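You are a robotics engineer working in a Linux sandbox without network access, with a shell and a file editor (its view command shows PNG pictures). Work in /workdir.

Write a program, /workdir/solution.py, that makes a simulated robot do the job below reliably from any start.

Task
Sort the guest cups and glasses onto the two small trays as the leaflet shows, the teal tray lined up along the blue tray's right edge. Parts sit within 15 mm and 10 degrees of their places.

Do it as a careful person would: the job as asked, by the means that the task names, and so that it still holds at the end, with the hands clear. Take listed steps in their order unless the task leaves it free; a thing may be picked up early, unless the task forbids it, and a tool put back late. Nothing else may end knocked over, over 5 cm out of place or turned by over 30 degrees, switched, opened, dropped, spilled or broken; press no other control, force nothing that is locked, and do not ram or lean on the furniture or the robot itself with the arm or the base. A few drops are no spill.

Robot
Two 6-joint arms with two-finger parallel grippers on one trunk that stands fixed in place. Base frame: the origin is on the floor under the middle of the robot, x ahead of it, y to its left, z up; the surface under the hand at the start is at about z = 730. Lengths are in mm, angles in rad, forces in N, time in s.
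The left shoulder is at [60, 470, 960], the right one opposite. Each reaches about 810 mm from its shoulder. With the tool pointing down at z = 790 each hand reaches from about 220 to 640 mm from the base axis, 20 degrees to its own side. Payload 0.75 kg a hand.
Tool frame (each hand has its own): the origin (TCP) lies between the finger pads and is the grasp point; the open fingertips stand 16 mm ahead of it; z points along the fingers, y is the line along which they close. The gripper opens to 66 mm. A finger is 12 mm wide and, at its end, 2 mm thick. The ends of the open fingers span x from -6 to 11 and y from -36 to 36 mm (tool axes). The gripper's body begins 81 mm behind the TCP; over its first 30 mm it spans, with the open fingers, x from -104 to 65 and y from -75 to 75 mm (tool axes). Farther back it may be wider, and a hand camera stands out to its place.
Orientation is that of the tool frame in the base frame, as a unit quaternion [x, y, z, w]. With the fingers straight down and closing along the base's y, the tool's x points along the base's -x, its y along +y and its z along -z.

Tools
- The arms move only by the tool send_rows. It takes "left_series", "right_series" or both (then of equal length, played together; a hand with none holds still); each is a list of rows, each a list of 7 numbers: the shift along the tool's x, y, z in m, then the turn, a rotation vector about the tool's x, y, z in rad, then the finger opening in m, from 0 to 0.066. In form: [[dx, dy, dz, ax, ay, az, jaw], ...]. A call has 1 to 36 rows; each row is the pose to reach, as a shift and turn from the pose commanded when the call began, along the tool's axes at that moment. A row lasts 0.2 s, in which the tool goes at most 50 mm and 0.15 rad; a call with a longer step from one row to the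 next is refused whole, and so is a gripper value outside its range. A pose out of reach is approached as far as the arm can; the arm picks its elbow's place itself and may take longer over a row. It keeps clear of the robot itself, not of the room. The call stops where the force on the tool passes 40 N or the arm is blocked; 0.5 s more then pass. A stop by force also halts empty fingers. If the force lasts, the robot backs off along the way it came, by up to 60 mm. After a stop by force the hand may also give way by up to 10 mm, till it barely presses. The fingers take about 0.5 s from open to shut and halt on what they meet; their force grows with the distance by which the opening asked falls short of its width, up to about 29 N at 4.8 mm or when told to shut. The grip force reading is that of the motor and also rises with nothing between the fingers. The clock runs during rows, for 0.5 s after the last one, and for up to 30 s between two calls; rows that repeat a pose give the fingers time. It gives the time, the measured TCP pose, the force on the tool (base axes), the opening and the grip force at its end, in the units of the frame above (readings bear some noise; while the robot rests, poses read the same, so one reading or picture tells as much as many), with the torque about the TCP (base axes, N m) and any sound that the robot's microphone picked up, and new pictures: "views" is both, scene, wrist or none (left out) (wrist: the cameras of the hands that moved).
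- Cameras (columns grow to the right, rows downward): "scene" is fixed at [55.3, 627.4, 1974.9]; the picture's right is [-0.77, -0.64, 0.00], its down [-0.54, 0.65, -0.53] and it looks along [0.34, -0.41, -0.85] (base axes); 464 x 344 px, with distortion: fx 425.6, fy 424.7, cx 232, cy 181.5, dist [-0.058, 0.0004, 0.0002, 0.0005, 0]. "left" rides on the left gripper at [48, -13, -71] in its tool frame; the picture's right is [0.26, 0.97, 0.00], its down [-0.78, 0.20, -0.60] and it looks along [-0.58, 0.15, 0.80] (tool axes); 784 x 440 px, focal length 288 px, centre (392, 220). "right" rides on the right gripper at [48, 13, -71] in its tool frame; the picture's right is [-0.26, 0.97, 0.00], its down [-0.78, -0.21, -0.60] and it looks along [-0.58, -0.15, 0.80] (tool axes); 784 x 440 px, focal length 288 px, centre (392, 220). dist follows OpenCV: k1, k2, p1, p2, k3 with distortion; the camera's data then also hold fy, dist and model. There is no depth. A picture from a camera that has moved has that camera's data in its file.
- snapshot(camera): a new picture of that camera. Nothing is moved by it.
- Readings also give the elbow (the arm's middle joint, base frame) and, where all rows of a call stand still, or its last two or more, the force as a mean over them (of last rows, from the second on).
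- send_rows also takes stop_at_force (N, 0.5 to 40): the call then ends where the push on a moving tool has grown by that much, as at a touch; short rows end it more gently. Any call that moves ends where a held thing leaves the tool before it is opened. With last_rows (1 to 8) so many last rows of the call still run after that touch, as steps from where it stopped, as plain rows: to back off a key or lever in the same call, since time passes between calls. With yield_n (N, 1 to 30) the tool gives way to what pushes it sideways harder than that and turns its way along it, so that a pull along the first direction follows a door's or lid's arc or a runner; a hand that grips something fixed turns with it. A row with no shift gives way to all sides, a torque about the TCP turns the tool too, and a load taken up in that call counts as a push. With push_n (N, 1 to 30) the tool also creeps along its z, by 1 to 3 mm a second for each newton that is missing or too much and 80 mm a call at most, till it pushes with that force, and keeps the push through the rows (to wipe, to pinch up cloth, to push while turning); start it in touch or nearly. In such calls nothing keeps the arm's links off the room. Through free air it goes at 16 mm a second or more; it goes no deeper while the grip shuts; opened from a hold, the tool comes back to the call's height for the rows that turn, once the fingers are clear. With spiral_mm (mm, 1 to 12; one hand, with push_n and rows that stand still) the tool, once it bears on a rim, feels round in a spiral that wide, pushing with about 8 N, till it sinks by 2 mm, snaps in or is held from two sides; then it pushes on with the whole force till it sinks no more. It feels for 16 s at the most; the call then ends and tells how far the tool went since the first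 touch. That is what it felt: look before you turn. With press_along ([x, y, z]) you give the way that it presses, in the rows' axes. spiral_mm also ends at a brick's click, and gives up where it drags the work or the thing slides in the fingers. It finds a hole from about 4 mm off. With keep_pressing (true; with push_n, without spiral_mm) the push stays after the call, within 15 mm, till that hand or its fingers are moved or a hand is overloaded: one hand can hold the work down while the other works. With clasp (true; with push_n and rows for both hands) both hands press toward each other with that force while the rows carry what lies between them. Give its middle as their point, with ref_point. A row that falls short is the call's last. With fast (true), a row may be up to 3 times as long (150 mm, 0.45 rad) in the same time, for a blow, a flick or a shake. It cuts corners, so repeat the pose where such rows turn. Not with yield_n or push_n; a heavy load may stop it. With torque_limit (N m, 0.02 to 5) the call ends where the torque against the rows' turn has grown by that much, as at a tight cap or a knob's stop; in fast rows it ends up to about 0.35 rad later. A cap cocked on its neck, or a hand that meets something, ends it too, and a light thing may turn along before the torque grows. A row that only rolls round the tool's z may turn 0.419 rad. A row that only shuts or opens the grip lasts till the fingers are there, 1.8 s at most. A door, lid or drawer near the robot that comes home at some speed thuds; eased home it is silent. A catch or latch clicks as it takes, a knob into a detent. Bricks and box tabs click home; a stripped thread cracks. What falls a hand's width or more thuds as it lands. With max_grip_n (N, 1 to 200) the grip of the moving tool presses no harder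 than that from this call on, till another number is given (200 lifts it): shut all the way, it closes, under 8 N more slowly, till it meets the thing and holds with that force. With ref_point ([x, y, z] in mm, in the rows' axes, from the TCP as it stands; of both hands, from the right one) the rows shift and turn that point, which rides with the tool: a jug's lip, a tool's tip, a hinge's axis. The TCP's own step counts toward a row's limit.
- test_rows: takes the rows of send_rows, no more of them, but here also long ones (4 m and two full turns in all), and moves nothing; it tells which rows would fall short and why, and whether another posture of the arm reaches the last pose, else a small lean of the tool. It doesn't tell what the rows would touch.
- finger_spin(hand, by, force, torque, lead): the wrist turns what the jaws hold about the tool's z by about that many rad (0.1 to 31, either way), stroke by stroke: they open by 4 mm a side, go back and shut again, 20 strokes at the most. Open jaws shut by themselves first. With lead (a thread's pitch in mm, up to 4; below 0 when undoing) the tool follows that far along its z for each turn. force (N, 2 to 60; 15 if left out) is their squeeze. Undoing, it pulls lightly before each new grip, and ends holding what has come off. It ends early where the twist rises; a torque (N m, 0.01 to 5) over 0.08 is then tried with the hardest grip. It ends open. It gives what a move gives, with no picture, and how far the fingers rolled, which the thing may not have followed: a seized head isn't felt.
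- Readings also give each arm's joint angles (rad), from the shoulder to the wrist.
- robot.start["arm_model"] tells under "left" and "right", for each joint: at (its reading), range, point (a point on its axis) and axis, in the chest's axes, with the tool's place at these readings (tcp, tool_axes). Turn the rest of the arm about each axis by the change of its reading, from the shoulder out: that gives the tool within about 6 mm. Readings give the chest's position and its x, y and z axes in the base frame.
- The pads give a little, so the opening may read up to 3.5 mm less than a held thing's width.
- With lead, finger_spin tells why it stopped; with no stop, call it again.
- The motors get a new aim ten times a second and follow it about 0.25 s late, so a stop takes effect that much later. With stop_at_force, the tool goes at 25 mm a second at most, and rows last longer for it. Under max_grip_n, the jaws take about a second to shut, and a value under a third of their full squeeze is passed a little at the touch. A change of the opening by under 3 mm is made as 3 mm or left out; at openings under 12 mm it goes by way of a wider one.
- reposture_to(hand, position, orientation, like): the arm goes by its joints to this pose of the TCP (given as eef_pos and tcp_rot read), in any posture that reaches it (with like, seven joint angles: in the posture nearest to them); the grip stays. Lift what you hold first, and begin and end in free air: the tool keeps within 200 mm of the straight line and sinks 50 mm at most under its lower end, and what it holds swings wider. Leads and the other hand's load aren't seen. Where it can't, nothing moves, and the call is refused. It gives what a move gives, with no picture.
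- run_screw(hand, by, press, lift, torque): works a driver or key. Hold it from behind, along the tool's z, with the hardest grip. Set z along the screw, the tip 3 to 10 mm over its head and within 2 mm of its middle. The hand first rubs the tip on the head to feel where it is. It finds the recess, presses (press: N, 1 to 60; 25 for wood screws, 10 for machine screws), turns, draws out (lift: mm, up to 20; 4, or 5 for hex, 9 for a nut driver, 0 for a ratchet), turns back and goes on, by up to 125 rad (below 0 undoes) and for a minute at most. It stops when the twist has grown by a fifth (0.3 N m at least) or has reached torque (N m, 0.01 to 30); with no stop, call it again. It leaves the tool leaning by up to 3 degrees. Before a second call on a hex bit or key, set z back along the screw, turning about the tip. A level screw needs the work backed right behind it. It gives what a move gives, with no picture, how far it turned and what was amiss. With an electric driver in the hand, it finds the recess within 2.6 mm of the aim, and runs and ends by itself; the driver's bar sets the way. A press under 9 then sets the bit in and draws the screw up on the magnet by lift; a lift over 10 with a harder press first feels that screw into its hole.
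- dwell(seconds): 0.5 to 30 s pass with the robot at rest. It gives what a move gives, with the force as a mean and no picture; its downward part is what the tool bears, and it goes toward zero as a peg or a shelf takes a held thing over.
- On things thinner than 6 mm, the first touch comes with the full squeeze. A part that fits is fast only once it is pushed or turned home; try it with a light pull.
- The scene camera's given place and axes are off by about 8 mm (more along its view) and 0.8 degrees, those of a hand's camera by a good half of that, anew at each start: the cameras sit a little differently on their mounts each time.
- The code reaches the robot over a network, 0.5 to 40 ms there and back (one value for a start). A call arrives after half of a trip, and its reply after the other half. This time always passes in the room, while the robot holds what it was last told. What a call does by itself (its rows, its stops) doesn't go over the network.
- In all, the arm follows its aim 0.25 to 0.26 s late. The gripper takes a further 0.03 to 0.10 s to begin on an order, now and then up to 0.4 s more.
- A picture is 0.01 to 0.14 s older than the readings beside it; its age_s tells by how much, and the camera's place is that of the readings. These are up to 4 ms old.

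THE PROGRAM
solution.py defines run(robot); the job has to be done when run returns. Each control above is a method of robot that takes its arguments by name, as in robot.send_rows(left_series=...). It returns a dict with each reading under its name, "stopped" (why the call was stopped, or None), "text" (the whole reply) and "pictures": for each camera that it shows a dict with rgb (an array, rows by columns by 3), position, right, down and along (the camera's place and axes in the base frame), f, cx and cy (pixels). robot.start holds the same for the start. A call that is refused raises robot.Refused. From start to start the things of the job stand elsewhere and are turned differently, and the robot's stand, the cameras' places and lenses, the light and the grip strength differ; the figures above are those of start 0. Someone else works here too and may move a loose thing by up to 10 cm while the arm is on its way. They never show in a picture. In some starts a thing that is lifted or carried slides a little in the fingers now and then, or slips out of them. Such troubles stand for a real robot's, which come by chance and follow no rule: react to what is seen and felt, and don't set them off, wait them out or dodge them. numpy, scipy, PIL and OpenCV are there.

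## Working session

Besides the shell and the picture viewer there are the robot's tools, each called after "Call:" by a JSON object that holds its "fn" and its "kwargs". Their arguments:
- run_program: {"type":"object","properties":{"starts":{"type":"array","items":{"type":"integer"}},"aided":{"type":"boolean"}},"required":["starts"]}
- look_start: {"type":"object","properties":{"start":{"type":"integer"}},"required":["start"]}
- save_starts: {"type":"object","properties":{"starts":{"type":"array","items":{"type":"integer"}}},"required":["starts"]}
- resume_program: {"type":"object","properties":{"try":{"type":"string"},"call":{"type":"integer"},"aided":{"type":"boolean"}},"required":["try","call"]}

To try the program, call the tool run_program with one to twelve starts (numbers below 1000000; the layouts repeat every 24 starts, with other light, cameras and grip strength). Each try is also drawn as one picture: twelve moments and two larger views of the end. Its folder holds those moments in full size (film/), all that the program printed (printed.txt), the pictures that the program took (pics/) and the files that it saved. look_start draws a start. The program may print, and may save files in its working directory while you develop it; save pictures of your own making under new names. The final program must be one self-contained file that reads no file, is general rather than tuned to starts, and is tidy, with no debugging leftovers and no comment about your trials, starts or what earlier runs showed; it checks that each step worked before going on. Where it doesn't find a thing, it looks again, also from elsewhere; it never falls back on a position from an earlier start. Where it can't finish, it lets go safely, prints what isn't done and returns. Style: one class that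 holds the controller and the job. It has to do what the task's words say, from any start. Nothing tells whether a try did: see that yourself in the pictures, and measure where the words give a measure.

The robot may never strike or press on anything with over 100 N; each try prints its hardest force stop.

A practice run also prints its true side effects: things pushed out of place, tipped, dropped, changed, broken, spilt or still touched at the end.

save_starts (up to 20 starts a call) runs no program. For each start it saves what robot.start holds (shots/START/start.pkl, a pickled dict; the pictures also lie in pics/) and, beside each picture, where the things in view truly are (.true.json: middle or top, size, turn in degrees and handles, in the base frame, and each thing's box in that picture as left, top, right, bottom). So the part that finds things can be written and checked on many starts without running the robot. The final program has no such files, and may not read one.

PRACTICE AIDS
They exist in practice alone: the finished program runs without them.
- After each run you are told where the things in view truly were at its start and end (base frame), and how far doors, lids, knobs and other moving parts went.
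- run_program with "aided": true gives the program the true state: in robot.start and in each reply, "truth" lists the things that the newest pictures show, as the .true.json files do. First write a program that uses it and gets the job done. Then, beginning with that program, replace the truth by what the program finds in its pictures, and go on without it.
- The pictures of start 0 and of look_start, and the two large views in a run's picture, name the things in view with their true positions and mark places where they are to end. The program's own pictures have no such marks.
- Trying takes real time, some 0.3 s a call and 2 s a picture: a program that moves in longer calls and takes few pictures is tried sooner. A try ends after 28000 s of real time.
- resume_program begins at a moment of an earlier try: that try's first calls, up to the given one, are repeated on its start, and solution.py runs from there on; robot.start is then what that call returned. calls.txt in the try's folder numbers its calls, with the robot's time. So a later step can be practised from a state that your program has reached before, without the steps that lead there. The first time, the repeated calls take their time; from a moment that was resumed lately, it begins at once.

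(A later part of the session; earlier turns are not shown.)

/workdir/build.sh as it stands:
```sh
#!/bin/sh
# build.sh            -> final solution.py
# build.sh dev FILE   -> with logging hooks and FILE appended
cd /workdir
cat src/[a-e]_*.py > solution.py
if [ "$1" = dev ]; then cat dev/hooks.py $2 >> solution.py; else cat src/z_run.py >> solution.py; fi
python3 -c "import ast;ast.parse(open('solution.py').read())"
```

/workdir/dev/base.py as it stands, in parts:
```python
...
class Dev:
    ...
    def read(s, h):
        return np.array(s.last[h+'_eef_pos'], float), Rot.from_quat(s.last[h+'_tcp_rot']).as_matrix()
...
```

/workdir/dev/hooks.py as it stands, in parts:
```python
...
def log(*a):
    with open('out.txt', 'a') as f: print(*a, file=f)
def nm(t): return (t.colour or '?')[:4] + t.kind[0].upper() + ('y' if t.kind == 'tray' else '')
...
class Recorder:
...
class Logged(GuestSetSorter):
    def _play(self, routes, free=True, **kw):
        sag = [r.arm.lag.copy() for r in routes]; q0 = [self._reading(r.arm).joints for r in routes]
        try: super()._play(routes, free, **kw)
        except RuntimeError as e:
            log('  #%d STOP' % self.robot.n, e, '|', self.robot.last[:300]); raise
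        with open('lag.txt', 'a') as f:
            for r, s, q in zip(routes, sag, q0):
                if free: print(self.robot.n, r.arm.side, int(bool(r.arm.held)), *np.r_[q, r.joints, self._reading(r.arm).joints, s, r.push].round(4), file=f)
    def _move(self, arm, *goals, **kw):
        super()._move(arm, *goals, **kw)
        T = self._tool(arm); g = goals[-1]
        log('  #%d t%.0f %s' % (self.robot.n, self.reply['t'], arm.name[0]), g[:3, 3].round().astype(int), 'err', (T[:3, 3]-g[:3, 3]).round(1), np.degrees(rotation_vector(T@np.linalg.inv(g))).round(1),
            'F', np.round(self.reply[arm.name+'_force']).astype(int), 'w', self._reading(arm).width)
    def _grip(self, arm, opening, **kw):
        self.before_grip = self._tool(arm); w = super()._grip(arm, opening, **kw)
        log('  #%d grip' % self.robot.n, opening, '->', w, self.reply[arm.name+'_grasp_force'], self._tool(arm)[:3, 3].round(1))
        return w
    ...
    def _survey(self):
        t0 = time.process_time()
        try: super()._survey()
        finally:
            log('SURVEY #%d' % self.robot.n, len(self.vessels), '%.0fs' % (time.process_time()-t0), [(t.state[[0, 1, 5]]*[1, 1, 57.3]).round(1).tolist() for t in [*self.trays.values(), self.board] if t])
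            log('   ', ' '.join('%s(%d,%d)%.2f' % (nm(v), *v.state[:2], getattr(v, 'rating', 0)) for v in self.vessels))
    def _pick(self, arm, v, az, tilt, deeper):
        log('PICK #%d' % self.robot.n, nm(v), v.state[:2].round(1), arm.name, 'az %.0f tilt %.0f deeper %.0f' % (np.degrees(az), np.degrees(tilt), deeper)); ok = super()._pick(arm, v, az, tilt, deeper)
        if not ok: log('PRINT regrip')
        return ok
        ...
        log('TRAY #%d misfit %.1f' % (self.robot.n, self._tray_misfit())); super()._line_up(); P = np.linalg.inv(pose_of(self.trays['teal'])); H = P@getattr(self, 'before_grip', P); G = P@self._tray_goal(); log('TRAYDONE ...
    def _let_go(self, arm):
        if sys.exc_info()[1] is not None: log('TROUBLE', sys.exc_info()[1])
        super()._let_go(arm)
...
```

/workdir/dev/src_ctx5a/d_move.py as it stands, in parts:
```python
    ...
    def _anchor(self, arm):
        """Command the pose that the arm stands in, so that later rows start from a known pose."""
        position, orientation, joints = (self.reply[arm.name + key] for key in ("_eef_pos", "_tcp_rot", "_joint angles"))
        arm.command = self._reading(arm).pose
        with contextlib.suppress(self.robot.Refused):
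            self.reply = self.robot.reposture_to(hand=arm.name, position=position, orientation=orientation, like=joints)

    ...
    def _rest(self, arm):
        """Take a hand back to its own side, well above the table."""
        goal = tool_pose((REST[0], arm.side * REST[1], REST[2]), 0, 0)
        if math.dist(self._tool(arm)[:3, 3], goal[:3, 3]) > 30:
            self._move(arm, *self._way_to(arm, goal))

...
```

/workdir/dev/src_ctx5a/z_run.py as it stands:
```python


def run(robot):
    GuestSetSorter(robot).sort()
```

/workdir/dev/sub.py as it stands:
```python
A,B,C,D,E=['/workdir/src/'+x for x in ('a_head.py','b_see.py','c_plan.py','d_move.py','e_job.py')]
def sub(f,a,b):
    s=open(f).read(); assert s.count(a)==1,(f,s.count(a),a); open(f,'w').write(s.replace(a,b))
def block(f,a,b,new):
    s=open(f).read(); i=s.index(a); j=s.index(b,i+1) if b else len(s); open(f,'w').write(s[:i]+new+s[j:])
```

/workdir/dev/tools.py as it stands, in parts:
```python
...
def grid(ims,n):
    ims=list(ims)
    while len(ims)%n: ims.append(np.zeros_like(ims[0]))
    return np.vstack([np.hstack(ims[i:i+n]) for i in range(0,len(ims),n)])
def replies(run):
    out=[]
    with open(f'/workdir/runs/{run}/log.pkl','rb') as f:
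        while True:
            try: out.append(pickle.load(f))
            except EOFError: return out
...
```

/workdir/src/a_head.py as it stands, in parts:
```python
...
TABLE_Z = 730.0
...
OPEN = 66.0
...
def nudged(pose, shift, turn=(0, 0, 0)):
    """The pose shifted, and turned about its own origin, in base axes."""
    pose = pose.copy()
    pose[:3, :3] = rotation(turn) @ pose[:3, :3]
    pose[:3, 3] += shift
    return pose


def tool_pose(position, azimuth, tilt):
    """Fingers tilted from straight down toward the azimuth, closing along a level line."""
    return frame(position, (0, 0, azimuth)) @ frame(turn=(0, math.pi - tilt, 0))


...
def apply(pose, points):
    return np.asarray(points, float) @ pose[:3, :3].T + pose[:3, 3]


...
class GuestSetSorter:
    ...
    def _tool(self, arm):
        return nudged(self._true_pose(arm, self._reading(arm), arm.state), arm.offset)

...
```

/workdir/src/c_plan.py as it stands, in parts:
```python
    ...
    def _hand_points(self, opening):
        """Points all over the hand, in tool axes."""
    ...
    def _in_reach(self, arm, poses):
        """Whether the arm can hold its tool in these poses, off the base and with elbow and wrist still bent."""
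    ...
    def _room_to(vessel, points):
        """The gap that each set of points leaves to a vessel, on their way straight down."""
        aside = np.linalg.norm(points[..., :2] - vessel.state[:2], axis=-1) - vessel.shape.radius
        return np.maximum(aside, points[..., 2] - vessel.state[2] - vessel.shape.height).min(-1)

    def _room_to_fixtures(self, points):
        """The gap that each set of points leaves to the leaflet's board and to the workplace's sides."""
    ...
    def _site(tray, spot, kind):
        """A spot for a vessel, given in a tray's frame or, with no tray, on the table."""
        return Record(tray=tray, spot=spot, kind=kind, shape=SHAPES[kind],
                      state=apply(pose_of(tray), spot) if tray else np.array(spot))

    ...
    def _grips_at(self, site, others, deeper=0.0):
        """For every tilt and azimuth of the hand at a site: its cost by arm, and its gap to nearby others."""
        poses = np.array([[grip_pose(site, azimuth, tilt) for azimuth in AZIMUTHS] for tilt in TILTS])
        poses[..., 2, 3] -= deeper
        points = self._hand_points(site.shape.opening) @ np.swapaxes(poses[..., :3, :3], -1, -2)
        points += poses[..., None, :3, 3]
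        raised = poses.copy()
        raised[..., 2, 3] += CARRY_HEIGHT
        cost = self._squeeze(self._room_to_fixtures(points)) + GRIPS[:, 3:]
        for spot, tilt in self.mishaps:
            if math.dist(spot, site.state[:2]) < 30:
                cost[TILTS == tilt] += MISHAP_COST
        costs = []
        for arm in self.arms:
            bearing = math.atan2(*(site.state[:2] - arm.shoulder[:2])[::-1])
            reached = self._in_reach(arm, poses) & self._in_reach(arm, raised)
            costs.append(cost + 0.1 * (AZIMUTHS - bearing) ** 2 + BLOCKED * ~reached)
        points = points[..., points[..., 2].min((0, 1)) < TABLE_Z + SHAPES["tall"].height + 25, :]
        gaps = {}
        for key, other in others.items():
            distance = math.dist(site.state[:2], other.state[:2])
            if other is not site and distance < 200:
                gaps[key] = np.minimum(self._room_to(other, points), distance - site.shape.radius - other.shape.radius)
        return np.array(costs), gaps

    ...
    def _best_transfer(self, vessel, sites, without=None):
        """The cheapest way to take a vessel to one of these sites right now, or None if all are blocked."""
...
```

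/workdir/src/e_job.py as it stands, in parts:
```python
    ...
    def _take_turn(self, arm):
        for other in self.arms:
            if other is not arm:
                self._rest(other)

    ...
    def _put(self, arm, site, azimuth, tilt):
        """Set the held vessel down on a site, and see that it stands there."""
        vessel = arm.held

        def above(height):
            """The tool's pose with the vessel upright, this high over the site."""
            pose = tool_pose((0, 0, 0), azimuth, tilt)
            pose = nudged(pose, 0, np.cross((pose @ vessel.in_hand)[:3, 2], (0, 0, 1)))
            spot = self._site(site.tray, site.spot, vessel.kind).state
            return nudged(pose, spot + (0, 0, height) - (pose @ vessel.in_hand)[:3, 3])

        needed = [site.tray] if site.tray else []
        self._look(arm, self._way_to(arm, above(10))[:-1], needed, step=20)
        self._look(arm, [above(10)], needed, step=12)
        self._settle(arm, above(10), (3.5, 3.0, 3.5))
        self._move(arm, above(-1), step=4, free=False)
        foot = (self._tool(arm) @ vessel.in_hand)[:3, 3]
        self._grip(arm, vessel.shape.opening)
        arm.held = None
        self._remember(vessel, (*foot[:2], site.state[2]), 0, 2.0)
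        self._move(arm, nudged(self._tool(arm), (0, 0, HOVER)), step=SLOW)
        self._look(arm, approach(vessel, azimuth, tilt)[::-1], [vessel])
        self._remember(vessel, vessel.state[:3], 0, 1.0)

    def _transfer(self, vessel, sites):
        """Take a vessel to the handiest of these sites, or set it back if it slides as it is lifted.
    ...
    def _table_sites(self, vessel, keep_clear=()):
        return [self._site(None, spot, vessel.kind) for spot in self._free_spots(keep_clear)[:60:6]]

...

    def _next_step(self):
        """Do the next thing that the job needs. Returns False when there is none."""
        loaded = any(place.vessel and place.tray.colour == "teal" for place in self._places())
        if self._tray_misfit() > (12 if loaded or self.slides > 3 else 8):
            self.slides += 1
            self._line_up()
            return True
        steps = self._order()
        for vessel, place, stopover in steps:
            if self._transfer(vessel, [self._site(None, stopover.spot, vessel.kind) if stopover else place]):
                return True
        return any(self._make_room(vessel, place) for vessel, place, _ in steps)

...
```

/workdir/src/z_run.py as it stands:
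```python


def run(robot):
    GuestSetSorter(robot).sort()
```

View /workdir/v/a.png

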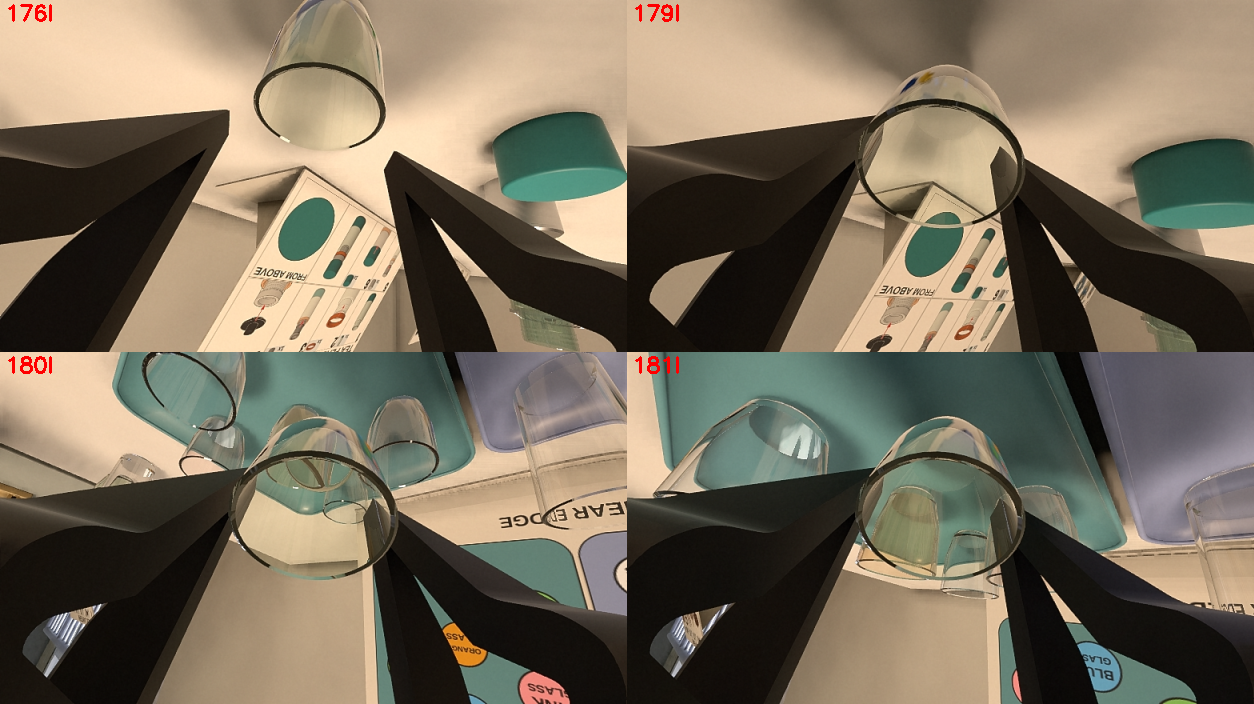

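```bash
cd /workdir && export OMP_NUM_THREADS=1; cp src/e_job.py /tmp/e_new.py; cp dev/src_ctx5a/* src/; python3 - <<'P'
import sys; sys.path.insert(0,'dev')
from sub import *
s=open('/tmp/e_new.py').read(); new=s[s.index("    def _let_go(self, arm):"):s.index("    def _next_step")]
block(E,"    def _let_go(self, arm):","    def _next_step",new)
sub(E,"        self._grip(arm, vessel.shape.opening)\n        arm.held = None\n","        arm.held = None\n        self._grip(arm, vessel.shape.opening)\n")
sub(C,'''                gaps[key] = np.minimum(self._room_to(other, points), distance - site.shape.radius - other.shape.radius)
''','''                apart = np.inf if standing_there else distance - site.shape.radius - other.shape.radius
                gaps[key] = np.minimum(self._room_to(other, points), apart)
''')
sub(C,"        gaps = {}\n        for key, other","        gaps, standing_there = {}, any(site is vessel for vessel in self.vessels)\n        for key, other")
sub('dev/hooks.py',"def _pick(self, arm, v, az, tilt, deeper):","def _pick(self, arm, v, az, tilt):")
sub('dev/hooks.py',"'az %.0f tilt %.0f deeper %.0f' % (np.degrees(az), np.degrees(tilt), deeper)); ok = super()._pick(arm, v, az, tilt, deeper)","'az %.0f tilt %.0f' % (np.degrees(az), np.degrees(tilt))); ok = super()._pick(arm, v, az, tilt)")
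P
cp -r src dev/src_ctx5b
cat > dev/y1.py <<'P'
def run(robot):
    s = Logged(Recorder(robot))
    for arm in s.arms: s._anchor(arm)
    s._survey()
    L, R = s.arms
    rad = math.radians
    for kind in ('cup', 'dimpled', 'tall'):
      try:
        v = min((v for v in s.vessels if v.kind == kind and v.state[1] > 250), key=lambda v: v.state[0])
        spot = s._site(None, (300., 40., TABLE_Z), kind)
        s._transfer(v, [spot])
        s._move(R, tool_pose((300, -230, 850), rad(90), rad(35)))
        s._pick(L, v, rad(-80), rad(45))
        p = s._tool(L)[:3, 3].copy(); p[2] = TABLE_Z + v.shape.height + 30
        p[1] += 0
        s._move(L, tool_pose(p, rad(-80), rad(45)), step=10)
        s._move(R, tool_pose((400, -110, 900), rad(110), rad(20)))
        for t in (0, -45):
            s._move(L, tool_pose(p, rad(-80), rad(t)), step=10); s.reply = dict(s.reply); log('SNAP', kind, t, s.robot.n+1); s._play([Record(arm=a, commands=[a.command]*2) for a in s.arms], free=False, views='wrist')
        for f in (10, 6, 4, 2.5, 1.5):
            s._grip(L, 0, max_grip_n=f); log('SNAP', kind, f, s.robot.n+1); s._play([Record(arm=a, commands=[a.command]*5) for a in s.arms], free=False, views='wrist')
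        s._grip(L, OPEN); L.held = None
      except Exception: log(traceback.format_exc())
      L.held = None; s._grip(L, OPEN); s._move(L, nudged(s._tool(L), (0, 0, 60)))
      s._rest(R); s._rest(L); s._survey()
P
./build.sh dev dev/y1.py
```

```text
(no output)
```

```bash
cd /workdir && cat > dev/y1.py <<'P'
def run(robot):
    s = Logged(Recorder(robot))
    for arm in s.arms: s._anchor(arm)
    s._survey()
    L, R = s.arms
    rad = math.radians
    for k, kind in enumerate(('dimpled', 'cup', 'tall')):
      try:
        A = (L, R)[k == 2]; sd = A.side
        v = min((v for v in s.vessels if v.kind == kind and v.state[1]*sd > 250), key=lambda v: v.state[0])
        spot = s._site(None, (310., 200.*sd, TABLE_Z), kind)
        s._transfer(v, [spot])
        s._pick(A, v, rad(-80*sd), rad(45))
        p = s._tool(A)[:3, 3].copy(); p[2] = TABLE_Z + v.shape.height + 15
        s._move(A, tool_pose(p, rad(-80*sd), rad(45)), step=10)
        for t in (0, -45):
            s._move(A, tool_pose(p, rad(-80*sd), rad(t)), step=10); log('SNAP', kind, t, s.robot.n+1); s._play([Record(arm=A, commands=[A.command]*2)], free=False, views='wrist')
        for f in (10, 6, 4, 2.5, 1.5):
            s._grip(A, 0, max_grip_n=f); log('SNAP', kind, f, s.robot.n+1); s._play([Record(arm=A, commands=[A.command]*5)], free=False, views='wrist')
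      except Exception: log(traceback.format_exc())
      A.held = None; s._grip(A, OPEN); s._move(A, nudged(s._tool(A), (0, 0, 100)))
      s._rest(A); s._survey()
      v = [v for v in s.vessels if math.dist(v.state[:2], spot.state[:2]) < 90]
      if v and k < 2: s._transfer(v[0], [s._site(None, (310., -40. + 90*k, TABLE_Z), kind)])
P
./build.sh dev dev/y1.py
```

```text
(no output)
```

Call:
{"fn": "run_program", "kwargs": {"starts": [165]}}

```text
start 165: the program ran to its end; ended at 442 s after 173 calls; force stops 0; side effects: none; picture: runs/019_start165/film.png
truly, at the start (base frame, mm): small tray middle [505.0, 145.0, 739.0], turned -88.0 degrees; small tray middle [478.0, -145.0, 739.0], turned -95.0 degrees; guest cup middle [496.0, 323.0, 766.0], turned -47.0 degrees; guest cup middle [330.0, 371.0, 766.0], turned 110.0 degrees; guest cup middle [596.0, -346.0, 766.0], turned 13.0 degrees; guest cup middle [789.0, 367.0, 766.0], turned -88.0 degrees; guest cup middle [677.0, 358.0, 766.0], turned 57.0 degrees; guest cup middle [394.0, -360.0, 766.0], turned 111.0 degrees; tall guest glass middle [609.0, 441.0, 780.0], turned 95.0 degrees; tall guest glass middle [508.0, -352.0, 780.0], turned 131.0 degrees; tall guest glass middle [592.0, -448.0, 780.0], turned -170.0 degrees; dimpled guest glass middle [294.0, -349.0, 758.0], turned 141.0 degrees; dimpled guest glass middle [535.0, 417.0, 758.0], turned 13.0 degrees; dimpled guest glass middle [785.0, -318.0, 758.0], turned 106.0 degrees; dimpled guest glass middle [683.0, -265.0, 758.0], turned 163.0 degrees; dimpled guest glass middle [595.0, 320.0, 758.0], turned 50.0 degrees
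truly, at the end (base frame, mm): small tray middle [505.0, 145.0, 739.0], turned -88.0 degrees; small tray middle [478.0, -145.0, 739.0], turned -95.0 degrees; guest cup middle [496.0, 323.0, 766.0], turned -47.0 degrees; guest cup middle [329.0, 233.0, 754.0], turned 35.0 degrees; guest cup middle [596.0, -346.0, 766.0], turned 13.0 degrees; guest cup middle [789.0, 367.0, 766.0], turned -88.0 degrees; guest cup middle [677.0, 358.0, 766.0], turned 57.0 degrees; guest cup middle [394.0, -360.0, 766.0], turned 111.0 degrees; tall guest glass middle [609.0, 441.0, 780.0], turned 95.0 degrees; tall guest glass middle [300.0, -220.0, 780.0], turned 177.0 degrees; tall guest glass middle [592.0, -448.0, 780.0], turned -170.0 degrees; dimpled guest glass middle [294.0, -349.0, 758.0], turned 141.0 degrees; dimpled guest glass middle [535.0, 417.0, 758.0], turned 13.0 degrees; dimpled guest glass middle [785.0, -318.0, 758.0], turned 106.0 degrees; dimpled guest glass middle [683.0, -265.0, 758.0], turned 163.0 degrees; dimpled guest glass middle [595.0, 320.0, 758.0], turned 50.0 degrees
```

```bash
cd /workdir && export OMP_NUM_THREADS=1; grep -E "SNAP|grip|STOP|Error|SOUND" runs/019_start165/out.txt | cut -c1-160; python3 - <<'P'
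import sys,re; sys.path.insert(0,'dev')
from tools import *
L=replies('019_start165')
ids=[int(l.split()[-1]) for l in open('runs/019_start165/out.txt') if l.startswith('SNAP')]
ims=[]
for i in ids:
    if i>=len(L): continue
    for k,p in (L[i].get('pictures') or {}).items():
        im=np.ascontiguousarray(p['rgb'][0:330,230:540,::-1]); im=cv2.resize(im,None,fx=.7,fy=.7,interpolation=cv2.INTER_AREA); cv2.putText(im,str(i),(5,20),0,.7,(0,0,255),2); ims.append(im)
cv2.imwrite('v/a.png',grid(ims,7))
P
```

```text
  #16 grip 0 -> 49.1 15.1 [335.1 282.4 778.7]
  #21 grip 66.0 -> 66.0 0.0 [311.9 198.8 777.9]
  #28 grip 0 -> 48.9 14.9 [310.2 201.9 776.1]
SNAP dimpled 0 32
SNAP dimpled -45 34
  #35 grip 0 -> 49.1 9.4 [311.3 198.9 801.3]
SNAP dimpled 10 36
  #37 grip 0 -> 49.4 6.9 [311.5 198.8 801.3]
SNAP dimpled 6 38
  #39 grip 0 -> 49.4 6.5 [311.5 198.8 801.3]
SNAP dimpled 4 40
  #41 grip 0 -> 49.4 3.4 [311.6 198.7 801.3]
SNAP dimpled 2.5 42
  #43 grip 0 -> 49.4 4.0 [311.6 198.6 801.3]
SNAP dimpled 1.5 44
  #45 grip 66.0 -> 65.5 0.0 [311.3 198.9 801.9]
  #70 grip 0 -> 50.7 17.0 [334.1 366.9 793.9]
  #75 grip 66.0 -> 65.5 0.1 [311.2 200.1 793.9]
  #81 grip 0 -> 51.0 16.5 [314.2 202.1 793.2]
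SNAP cup 0 85
SNAP cup -45 87
  #88 grip 0 -> 51.2 9.1 [316.2 199.4 816.6]
SNAP cup 10 89
  #90 grip 0 -> 51.2 5.5 [316.3 199.3 816.7]
SNAP cup 6 91
  #92 grip 0 -> 51.2 6.6 [316.4 199.2 816.8]
SNAP cup 4 93
  #94 grip 0 -> 51.5 3.5 [316.5 199.1 816.9]
SNAP cup 2.5 95
  #96 grip 0 -> 51.5 3.6 [316.6 199.  816.9]
SNAP cup 1.5 97
  #98 SOUND heard: thud
  #98 grip 66.0 -> 66.0 0.1 [316.5 199.  817.1]
  #123 grip 0 -> 45.2 16.7 [ 510.  -356.6  822.4]
  #128 grip 61.0 -> 61.4 0.1 [ 311.8 -198.6  822.4]
  #136 grip 0 -> 45.2 17.4 [ 309.7 -204.2  820.7]
SNAP tall 0 140
SNAP tall -45 142
  #143 grip 0 -> 45.5 9.6 [ 308.9 -200.8  844.4]
SNAP tall 10 144
  #145 grip 0 -> 45.8 6.4 [ 308.9 -200.7  844.3]
SNAP tall 6 146
  #147 grip 0 -> 45.8 6.4 [ 308.9 -200.8  844.4]
SNAP tall 4 148
  #149 grip 0 -> 45.5 2.8 [ 309.  -200.7  844.4]
SNAP tall 2.5 150
  #151 grip 0 -> 45.5 2.6 [ 308.9 -200.7  844.4]
SNAP tall 1.5 152
  #153 grip 66.0 -> 65.5 0.0 [ 308.9 -200.7  844.5]
```

View /workdir/v/a.png

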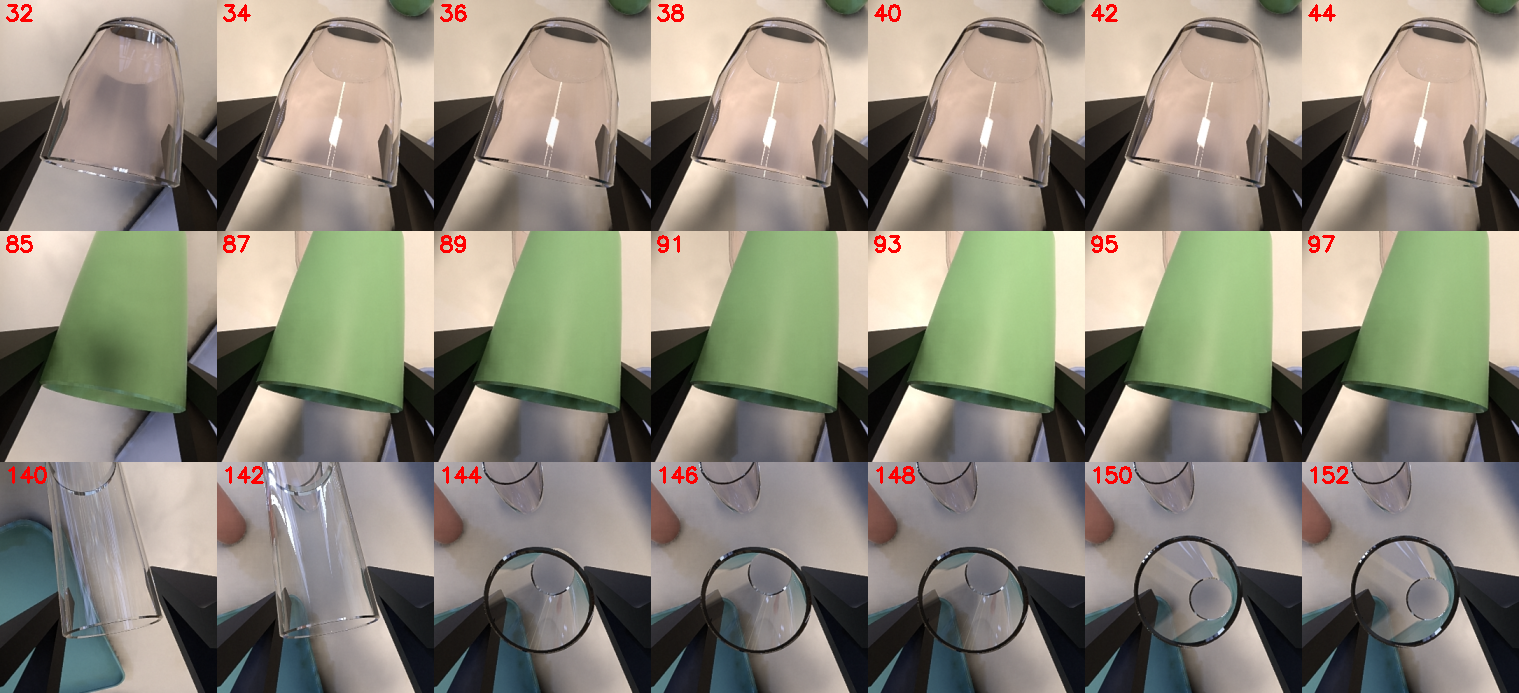

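```bash
cd /workdir
cat > dev/y2.py <<'P'
def topple(s, kinds, rng):
    rad = math.radians
    for kind in kinds:
        vs = [v for v in s.vessels if v.kind == kind and s._best_transfer(v, s._table_sites(v))]
        v = vs[rng.integers(len(vs))]
        way = s._best_transfer(v, s._table_sites(v)); A = way.arm
        s._take_turn(A); s._pick(A, v, way.take, way.tilt)
        up = nudged(s._tool(A), (0, 0, 65)); s._move(A, up, step=15)
        for _ in range(50):
            a = rng.uniform(0, 6.28); g = nudged(up, 0, rng.uniform(.55, .9)*np.array([math.cos(a), math.sin(a), 0]))
            if s._in_reach(A, g) and s._room_to_fixtures(apply(g, s._hand_points(OPEN))) > 10 and g[2, 2] < -.5: s._move(A, g, step=15); break
        log('DROP', nm(v), v.state[:2].round())
        A.held = None; s._grip(A, OPEN); s.vessels = [o for o in s.vessels if o is not v]
        s._move(A, nudged(s._tool(A), (0, 0, 60))); s._rest(A)
def run(robot):
    s = Logged(Recorder(robot))
    for arm in s.arms: s._anchor(arm)
    s._survey(); known = list(s.vessels)
    rng = np.random.default_rng(int(abs(robot.start['left_eef_pos'][0])*10))
    topple(s, ['cup', 'dimpled', 'tall', 'cup'], rng)
    s.vessels = known
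    s._survey()
P
./build.sh dev dev/y2.py
```

```text
(no output)
```

Call:
{"fn": "run_program", "kwargs": {"starts": [166,167,168,169,170,171]}}

```text
start 166: the program crashed; ended at 120 s after 45 calls; force stops 0; side effects: none; picture: runs/020_start166/film.png
truly, at the start (base frame, mm): small tray middle [488.0, 134.0, 739.0], turned -90.0 degrees; small tray middle [433.0, -147.0, 739.0], turned -103.0 degrees; guest cup middle [519.0, 325.0, 766.0], turned -85.0 degrees; guest cup middle [405.0, 406.0, 766.0], turned 73.0 degrees; guest cup middle [596.0, -347.0, 766.0], turned 27.0 degrees; guest cup middle [753.0, 427.0, 766.0], turned -72.0 degrees; guest cup middle [706.0, 327.0, 766.0], turned 31.0 degrees; guest cup middle [402.0, -435.0, 766.0], turned 164.0 degrees; tall guest glass middle [604.0, 451.0, 780.0], turned 81.0 degrees; tall guest glass middle [507.0, -352.0, 780.0], turned 131.0 degrees; tall guest glass middle [598.0, -436.0, 780.0], turned -155.0 degrees; dimpled guest glass middle [417.0, -336.0, 758.0], turned -179.0 degrees; dimpled guest glass middle [518.0, 422.0, 758.0], turned 31.0 degrees; dimpled guest glass middle [782.0, -380.0, 758.0], turned 52.0 degrees; dimpled guest glass middle [697.0, -299.0, 758.0], turned -174.0 degrees; dimpled guest glass middle [595.0, 320.0, 758.0], turned 50.0 degrees
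truly, at the end (base frame, mm): small tray middle [488.0, 134.0, 739.0], turned -90.0 degrees; small tray middle [433.0, -147.0, 739.0], turned -103.0 degrees; guest cup middle [519.0, 325.0, 766.0], turned -85.0 degrees; guest cup middle [406.0, 413.0, 766.0], turned 70.0 degrees; guest cup middle [596.0, -347.0, 766.0], turned 27.0 degrees; guest cup middle [817.0, 418.0, 754.0], turned -100.0 degrees; guest cup middle [706.0, 327.0, 766.0], turned 31.0 degrees; guest cup middle [402.0, -435.0, 766.0], turned 164.0 degrees; tall guest glass middle [644.0, 507.0, 782.0], turned 87.0 degrees; tall guest glass middle [507.0, -352.0, 780.0], turned 131.0 degrees; tall guest glass middle [598.0, -436.0, 780.0], turned -155.0 degrees; dimpled guest glass middle [417.0, -336.0, 758.0], turned -179.0 degrees; dimpled guest glass middle [518.0, 422.0, 758.0], turned 31.0 degrees; dimpled guest glass middle [782.0, -380.0, 758.0], turned 52.0 degrees; dimpled guest glass middle [697.0, -299.0, 758.0], turned -174.0 degrees; dimpled guest glass middle [595.0, 320.0, 758.0], turned 50.0 degrees
Traceback (most recent call last):
  File "solution.py", line 1441, in run
    topple(s, ['cup', 'dimpled', 'tall', 'cup'], rng)
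    ~~~~~~^^^^^^^^^^^^^^^^^^^^^^^^^^^^^^^^^^^^^^^^^^^
  File "solution.py", line 1428, in topple
    s._take_turn(A); s._pick(A, v, way.take, way.tilt)
                     ~~~~~~~^^^^^^^^^^^^^^^^^^^^^^^^^^
  File "solution.py", line 1390, in _pick
    log('PICK #%d' % self.robot.n, nm(v), v.state[:2].round(1), arm.name, 'az %.0f tilt %.0f' % (np.degrees(az), np.degrees(tilt))); ok = super()._pick(arm, v, az, tilt)
                                                                                                                                          ~~~~~~~~~~~~~^^^^^^^^^^^^^^^^^^
  File "solution.py", line 1108, in _pick
    self._look(arm, self._way_to(arm, approach(vessel, azimuth, tilt)[0]), [vessel])
    ~~~~~~~~~~^^^^^^^^^^^^^^^^^^^^^^^^^^^^^^^^^^^^^^^^^^^^^^^^^^^^^^^^^^^^^^^^^^^^^^
  File "solution.py", line 1074, in _look
    self._observe([view], needed)
    ~~~~~~~~~~~~~^^^^^^^^^^^^^^^^
  File "solution.py", line 1368, in _observe
    try: super()._observe(views, needed, *a)
         ~~~~~~~~~~~~~~~~^^^^^^^^^^^^^^^^^^^
  File "solution.py", line 1066, in _observe
    raise LookupError(f"the {thing.colour} {NAMES[thing.kind]} is not where it was")
LookupError: the green cup is not where it was

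start 167: the program ran to its end; ended at 200 s after 71 calls; force stops 0; side effects: none; picture: runs/020_start167/film.png
truly, at the start (base frame, mm): small tray middle [497.0, 141.0, 739.0], turned -90.0 degrees; small tray middle [606.0, -154.0, 739.0], turned -95.0 degrees; guest cup middle [494.0, 323.0, 766.0], turned -46.0 degrees; guest cup middle [390.0, 388.0, 766.0], turned 88.0 degrees; guest cup middle [562.0, -345.0, 766.0], turned 46.0 degrees; guest cup middle [679.0, 419.0, 766.0], turned -90.0 degrees; guest cup middle [692.0, 267.0, 766.0], turned 27.0 degrees; guest cup middle [310.0, -393.0, 766.0], turned 131.0 degrees; tall guest glass middle [605.0, 442.0, 780.0], turned 93.0 degrees; tall guest glass middle [391.0, -268.0, 780.0], turned 136.0 degrees; tall guest glass middle [593.0, -435.0, 780.0], turned -160.0 degrees; dimpled guest glass middle [439.0, -347.0, 758.0], turned 175.0 degrees; dimpled guest glass middle [527.0, 415.0, 758.0], turned 44.0 degrees; dimpled guest glass middle [783.0, -440.0, 758.0], turned 96.0 degrees; dimpled guest glass middle [736.0, -328.0, 758.0], turned -176.0 degrees; dimpled guest glass middle [595.0, 320.0, 758.0], turned 50.0 degrees
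truly, at the end (base frame, mm): small tray middle [497.0, 141.0, 739.0], turned -90.0 degrees; small tray middle [606.0, -154.0, 739.0], turned -95.0 degrees; guest cup middle [494.0, 323.0, 766.0], turned -46.0 degrees; guest cup middle [442.0, 384.0, 754.0], turned 87.0 degrees; guest cup middle [480.0, -378.0, 754.0], turned 49.0 degrees; guest cup middle [679.0, 419.0, 766.0], turned -90.0 degrees; guest cup middle [692.0, 267.0, 766.0], turned 27.0 degrees; guest cup middle [310.0, -393.0, 766.0], turned 131.0 degrees; tall guest glass middle [644.0, 505.0, 782.0], turned 102.0 degrees; tall guest glass middle [391.0, -268.0, 780.0], turned 136.0 degrees; tall guest glass middle [593.0, -435.0, 780.0], turned -160.0 degrees; dimpled guest glass middle [436.0, -321.0, 754.0], turned 179.0 degrees; dimpled guest glass middle [527.0, 415.0, 758.0], turned 44.0 degrees; dimpled guest glass middle [783.0, -440.0, 758.0], turned 96.0 degrees; dimpled guest glass middle [736.0, -328.0, 758.0], turned -176.0 degrees; dimpled guest glass middle [595.0, 320.0, 758.0], turned 50.0 degrees

start 168: the program crashed; ended at 100 s after 39 calls; force stops 0; side effects: none; picture: runs/020_start168/film.png
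truly, at the start (base frame, mm): small tray middle [502.0, 128.0, 739.0], turned -92.0 degrees; small tray middle [506.0, -150.0, 739.0], turned -95.0 degrees; guest cup middle [505.0, 311.0, 766.0], turned -49.0 degrees; guest cup middle [332.0, 415.0, 766.0], turned 113.0 degrees; guest cup middle [603.0, -342.0, 766.0], turned 49.0 degrees; guest cup middle [686.0, 445.0, 766.0], turned -58.0 degrees; guest cup middle [694.0, 326.0, 766.0], turned 62.0 degrees; guest cup middle [413.0, -364.0, 766.0], turned 118.0 degrees; tall guest glass middle [598.0, 412.0, 780.0], turned 106.0 degrees; tall guest glass middle [508.0, -329.0, 780.0], turned 131.0 degrees; tall guest glass middle [592.0, -452.0, 780.0], turned -156.0 degrees; dimpled guest glass middle [308.0, -363.0, 758.0], turned 157.0 degrees; dimpled guest glass middle [508.0, 433.0, 758.0], turned 5.0 degrees; dimpled guest glass middle [777.0, -332.0, 758.0], turned 86.0 degrees; dimpled guest glass middle [691.0, -318.0, 758.0], turned 168.0 degrees; dimpled guest glass middle [595.0, 320.0, 758.0], turned 50.0 degrees
truly, at the end (base frame, mm): small tray middle [502.0, 128.0, 739.0], turned -92.0 degrees; small tray middle [506.0, -150.0, 739.0], turned -95.0 degrees; guest cup middle [505.0, 311.0, 766.0], turned -49.0 degrees; guest cup middle [332.0, 415.0, 766.0], turned 113.0 degrees; guest cup middle [603.0, -342.0, 766.0], turned 49.0 degrees; guest cup middle [686.0, 445.0, 766.0], turned -58.0 degrees; guest cup middle [694.0, 326.0, 766.0], turned 62.0 degrees; guest cup middle [411.0, -304.0, 754.0], turned -30.0 degrees; tall guest glass middle [598.0, 412.0, 780.0], turned 106.0 degrees; tall guest glass middle [508.0, -329.0, 780.0], turned 131.0 degrees; tall guest glass middle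 [590.0, -452.0, 780.0], turned -162.0 degrees; dimpled guest glass middle [304.0, -317.0, 755.0], turned 177.0 degrees; dimpled guest glass middle [508.0, 433.0, 758.0], turned 5.0 degrees; dimpled guest glass middle [777.0, -332.0, 758.0], turned 86.0 degrees; dimpled guest glass middle [691.0, -318.0, 758.0], turned 168.0 degrees; dimpled guest glass middle [595.0, 320.0, 758.0], turned 50.0 degrees
Traceback (most recent call last):
  File "solution.py", line 1441, in run
    topple(s, ['cup', 'dimpled', 'tall', 'cup'], rng)
    ~~~~~~^^^^^^^^^^^^^^^^^^^^^^^^^^^^^^^^^^^^^^^^^^^
  File "solution.py", line 1429, in topple
    up = nudged(s._tool(A), (0, 0, 65)); s._move(A, up, step=15)
                                         ~~~~~~~^^^^^^^^^^^^^^^^
  File "solution.py", line 1358, in _move
    super()._move(arm, *goals, **kw)
    ~~~~~~~~~~~~~^^^^^^^^^^^^^^^^^^^
  File "solution.py", line 950, in _move
    self._play([self._route(arm, goals, step)], **options)
    ~~~~~~~~~~^^^^^^^^^^^^^^^^^^^^^^^^^^^^^^^^^^^^^^^^^^^^
  File "solution.py", line 1351, in _play
    try: super()._play(routes, free, **kw)
         ~~~~~~~~~~~~~^^^^^^^^^^^^^^^^^^^^
  File "solution.py", line 944, in _play
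    raise RuntimeError(f"the arm stopped short: {reason}")
RuntimeError: the arm stopped short: stopped in row 5 (right hand): the held thing left the tool; the commanded pose is now the measured one

start 169: the program ran to its end; ended at 201 s after 73 calls; force stops 0; side effects: none; picture: runs/020_start169/film.png
truly, at the start (base frame, mm): small tray middle [557.0, 134.0, 739.0], turned -85.0 degrees; small tray middle [482.0, -161.0, 739.0], turned -99.0 degrees; guest cup middle [494.0, 326.0, 766.0], turned -67.0 degrees; guest cup middle [380.0, 451.0, 766.0], turned 114.0 degrees; guest cup middle [700.0, -361.0, 766.0], turned 50.0 degrees; guest cup middle [711.0, 421.0, 766.0], turned -110.0 degrees; guest cup middle [679.0, 321.0, 766.0], turned 38.0 degrees; guest cup middle [405.0, -444.0, 766.0], turned 147.0 degrees; tall guest glass middle [605.0, 458.0, 780.0], turned 107.0 degrees; tall guest glass middle [505.0, -348.0, 780.0], turned 128.0 degrees; tall guest glass middle [593.0, -453.0, 780.0], turned -156.0 degrees; dimpled guest glass middle [373.0, -352.0, 758.0], turned 179.0 degrees; dimpled guest glass middle [519.0, 446.0, 758.0], turned 13.0 degrees; dimpled guest glass middle [711.0, -459.0, 758.0], turned 85.0 degrees; dimpled guest glass middle [762.0, -240.0, 758.0], turned -173.0 degrees; dimpled guest glass middle [595.0, 320.0, 758.0], turned 50.0 degrees
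truly, at the end (base frame, mm): small tray middle [557.0, 134.0, 739.0], turned -85.0 degrees; small tray middle [482.0, -161.0, 739.0], turned -99.0 degrees; guest cup middle [444.0, 346.0, 754.0], turned -150.0 degrees; guest cup middle [380.0, 451.0, 766.0], turned 114.0 degrees; guest cup middle [700.0, -361.0, 766.0], turned 50.0 degrees; guest cup middle [711.0, 421.0, 766.0], turned -110.0 degrees; guest cup middle [744.0, 329.0, 754.0], turned 81.0 degrees; guest cup middle [405.0, -444.0, 766.0], turned 147.0 degrees; tall guest glass middle [605.0, 458.0, 780.0], turned 107.0 degrees; tall guest glass middle [505.0, -348.0, 780.0], turned 128.0 degrees; tall guest glass middle [540.0, -555.0, 751.0], turned 144.0 degrees; dimpled guest glass middle [373.0, -352.0, 758.0], turned 179.0 degrees; dimpled guest glass middle [519.0, 447.0, 758.0], turned 13.0 degrees; dimpled guest glass middle [711.0, -459.0, 758.0], turned 85.0 degrees; dimpled guest glass middle [762.0, -240.0, 758.0], turned -173.0 degrees; dimpled guest glass middle [524.0, 393.0, 754.0], turned -88.0 degrees

start 170: the program ran to its end; ended at 210 s after 74 calls; force stops 0; side effects: none; picture: runs/020_start170/film.png
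truly, at the start (base frame, mm): small tray middle [519.0, 134.0, 739.0], turned -83.0 degrees; small tray middle [447.0, -166.0, 739.0], turned -88.0 degrees; guest cup middle [511.0, 325.0, 766.0], turned -50.0 degrees; guest cup middle [300.0, 300.0, 766.0], turned 102.0 degrees; guest cup middle [595.0, -342.0, 766.0], turned 31.0 degrees; guest cup middle [782.0, 349.0, 766.0], turned -114.0 degrees; guest cup middle [730.0, 255.0, 766.0], turned 18.0 degrees; guest cup middle [321.0, -385.0, 766.0], turned 125.0 degrees; tall guest glass middle [607.0, 449.0, 780.0], turned 101.0 degrees; tall guest glass middle [508.0, -350.0, 780.0], turned 134.0 degrees; tall guest glass middle [597.0, -438.0, 780.0], turned -164.0 degrees; dimpled guest glass middle [428.0, -350.0, 758.0], turned 170.0 degrees; dimpled guest glass middle [517.0, 421.0, 758.0], turned 26.0 degrees; dimpled guest glass middle [756.0, -383.0, 758.0], turned 81.0 degrees; dimpled guest glass middle [720.0, -304.0, 758.0], turned -178.0 degrees; dimpled guest glass middle [597.0, 327.0, 758.0], turned 63.0 degrees
truly, at the end (base frame, mm): small tray middle [519.0, 134.0, 739.0], turned -83.0 degrees; small tray middle [447.0, -166.0, 739.0], turned -88.0 degrees; guest cup middle [594.0, 385.0, 754.0], turned -43.0 degrees; guest cup middle [300.0, 300.0, 766.0], turned 102.0 degrees; guest cup middle [595.0, -342.0, 766.0], turned 31.0 degrees; guest cup middle [715.0, 322.0, 754.0], turned -74.0 degrees; guest cup middle [730.0, 255.0, 766.0], turned 18.0 degrees; guest cup middle [321.0, -385.0, 766.0], turned 125.0 degrees; tall guest glass middle [563.0, 489.0, 752.0], turned 97.0 degrees; tall guest glass middle [508.0, -350.0, 780.0], turned 134.0 degrees; tall guest glass middle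 [597.0, -438.0, 780.0], turned -164.0 degrees; dimpled guest glass middle [428.0, -350.0, 758.0], turned 170.0 degrees; dimpled guest glass middle [517.0, 423.0, 758.0], turned 26.0 degrees; dimpled guest glass middle [766.0, -462.0, 755.0], turned 161.0 degrees; dimpled guest glass middle [720.0, -304.0, 758.0], turned -178.0 degrees; dimpled guest glass middle [597.0, 327.0, 758.0], turned 63.0 degrees

start 171: the program ran to its end; ended at 196 s after 72 calls; force stops 0; side effects: none; picture: runs/020_start171/film.png
truly, at the start (base frame, mm): small tray middle [543.0, 115.0, 739.0], turned -89.0 degrees; small tray middle [540.0, -158.0, 739.0], turned -99.0 degrees; guest cup middle [465.0, 321.0, 766.0], turned -59.0 degrees; guest cup middle [379.0, 410.0, 766.0], turned 96.0 degrees; guest cup middle [618.0, -355.0, 766.0], turned 46.0 degrees; guest cup middle [787.0, 341.0, 766.0], turned -98.0 degrees; guest cup middle [688.0, 332.0, 766.0], turned 63.0 degrees; guest cup middle [360.0, -442.0, 766.0], turned 126.0 degrees; tall guest glass middle [604.0, 404.0, 780.0], turned 103.0 degrees; tall guest glass middle [507.0, -352.0, 780.0], turned 131.0 degrees; tall guest glass middle [598.0, -446.0, 780.0], turned -165.0 degrees; dimpled guest glass middle [429.0, -353.0, 758.0], turned 173.0 degrees; dimpled guest glass middle [513.0, 432.0, 758.0], turned 35.0 degrees; dimpled guest glass middle [744.0, -436.0, 758.0], turned 115.0 degrees; dimpled guest glass middle [748.0, -298.0, 758.0], turned 166.0 degrees; dimpled guest glass middle [595.0, 320.0, 758.0], turned 50.0 degrees
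truly, at the end (base frame, mm): small tray middle [543.0, 115.0, 739.0], turned -89.0 degrees; small tray middle [540.0, -158.0, 739.0], turned -99.0 degrees; guest cup middle [438.0, 379.0, 754.0], turned 173.0 degrees; guest cup middle [379.0, 410.0, 766.0], turned 96.0 degrees; guest cup middle [623.0, -356.0, 766.0], turned 43.0 degrees; guest cup middle [787.0, 341.0, 766.0], turned -98.0 degrees; guest cup middle [704.0, 568.0, 757.0], turned 158.0 degrees; guest cup middle [360.0, -442.0, 766.0], turned 126.0 degrees; tall guest glass middle [604.0, 404.0, 780.0], turned 103.0 degrees; tall guest glass middle [545.0, -361.0, 752.0], turned 81.0 degrees; tall guest glass middle [598.0, -446.0, 780.0], turned -165.0 degrees; dimpled guest glass middle [418.0, -347.0, 758.0], turned 161.0 degrees; dimpled guest glass middle [513.0, 432.0, 758.0], turned 35.0 degrees; dimpled guest glass middle [744.0, -436.0, 758.0], turned 115.0 degrees; dimpled guest glass middle [748.0, -298.0, 758.0], turned 166.0 degrees; dimpled guest glass middle [595.0, 320.0, 758.0], turned 50.0 degrees
```

```bash
cd /workdir && export OMP_NUM_THREADS=1; for r in 167 169 170 171; do grep -E "^DROP" runs/020_start$r/out.txt | tr '\n' ' '; echo; grep -A1 "^SURVEY" runs/020_start$r/out.txt | tail -n 2 | cut -c1-420; done; python3 - <<'P'
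import sys; sys.path.insert(0,'dev')
from tools import *
ims=[]
for run,k,h in (('167',3,'right'),('167',4,'left'),('169',3,'left'),('170',3,'left'),('171',4,'left'),('171',3,'right')):
    L=replies('020_start'+run); i=len(L)-18+k
    p=L[i]['pictures'][h]; im=np.ascontiguousarray(p['rgb'][...,::-1]); cv2.putText(im,run+' '+str(i),(5,20),0,.7,(0,0,255),2); ims.append(im[:300])
cv2.imwrite('v/a.png',grid(ims,2))
P
cat dev/s4.py | head -40
```

```text
DROP greeC [394. 388.] DROP pinkD [ 441. -347.] DROP cleaT [609. 442.] DROP blacC [ 564. -346.] 
SURVEY #71 12 43s [[500.5, 140.7, -0.4], [609.2, -154.9, -4.9], [782.7, 54.0, -0.8]]
    pinkD(366,310)0.00 greeD(531,415)0.00 cleaT(595,-436)0.00 blueD(600,320)0.00 blueD(786,-442)0.00 oranD(739,-330)0.00 greeD(511,-439)0.00 pinkC(311,-393)0.00 greyC(498,323)0.00 cleaT(392,-268)0.00 yellC(697,266)0.00 blueC(683,420)0.00
DROP greyC [497. 327.] DROP blueD [598. 321.] DROP cleaT [ 600. -453.] DROP yellC [681. 323.] 
SURVEY #73 12 41s [[560.3, 135.1, 5.2], [486.1, -160.3, -8.5], [847.1, 131.2, -3.6]]
    pinkD(378,-351)0.00 cleaT(607,460)0.00 cleaT(511,-347)0.00 greeD(520,448)0.00 pinkD(371,285)0.00 blueD(718,-459)0.00 greeD(515,-438)0.00 blacC(707,-360)0.00 blueC(713,422)0.00 greeC(381,452)0.00 oranD(768,-238)0.00 pinkC(410,-444)0.00
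DROP blueC [783. 353.] DROP blueD [ 759. -382.] DROP cleaT [607. 452.] DROP greyC [512. 326.] 
SURVEY #74 12 41s [[520.5, 135.7, 6.7], [449.0, -164.5, 1.5], [731.1, -49.4, 4.0]]
    pinkD(426,327)0.00 blueD(598,329)0.00 pinkD(430,-349)0.00 greeD(518,425)0.00 cleaT(599,-437)0.00 greeD(511,-437)0.00 cleaT(511,-348)0.00 greeC(300,301)0.00 oranD(722,-303)0.00 blacC(598,-341)0.00 yellC(731,257)0.00 pinkC(322,-384)0.00
DROP yellC [692. 329.] DROP pinkD [ 429. -355.] DROP cleaT [ 509. -356.] DROP greyC [468. 318.] 
SURVEY #72 13 34s [[545.6, 112.1, 1.2], [541.9, -161.1, -9.2], [764.9, 17.9, -0.6]]
    pinkD(347,311)0.00 greeD(516,430)0.00 cleaT(608,401)0.00 pinkD(419,-349)0.00 blueD(746,-441)0.00 blueD(599,316)0.00 cleaT(600,-450)0.00 blacC(625,-359)0.00 greeD(510,-442)0.00 oranD(751,-302)0.00 pinkC(361,-445)0.00 greeC(382,407)0.00 blueC(791,336)0.00
"""offline: first survey of runs; colour margins"""
import sys,glob; sys.path.insert(0,'/workdir/dev')
from s1 import *
for run in sys.argv[1:]:
    with open(f'/workdir/runs/{run}/log.pkl','rb') as f: L=[pickle.load(f) for _ in range(12)]
    s=Off(Record(start=L[0])); survey(s,L[3:12]); o=[]
    for v in s.vessels:
        if v.kind=='tall': continue
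        c=s._colour_of(s.views,v); sc=(0.3,0.3,1.2) if v.kind=='cup' else (.05,.06,1.)
        if c is None: o.append((-9,nm(v)+':None')); continue
        m={n:np.linalg.norm((c-r)/sc) for n,r in COLOURS[v.kind].items()}; mine=m.pop(v.colour)
        o.append((min(m.values())-mine,'%s:%.2f/%.2f'%(nm(v),mine,min(m.values()))))
    print(run[4:],len(s.vessels),'sat',[round(np.mean([(v.rgb[:150].max(2)>249).mean() for v in s.views if v.arm is a]),2).item() for a in s.arms],'minsup %.2f %s'%min((s._support(s.views,v)[0],nm(v)) for v in s.vessels if v.kind!='cup'),'tray %.2f'%min(s._support(s.views,t)[0] for t in s.trays.values()),*[x[1] for x in sorted(o)[:1]])
```

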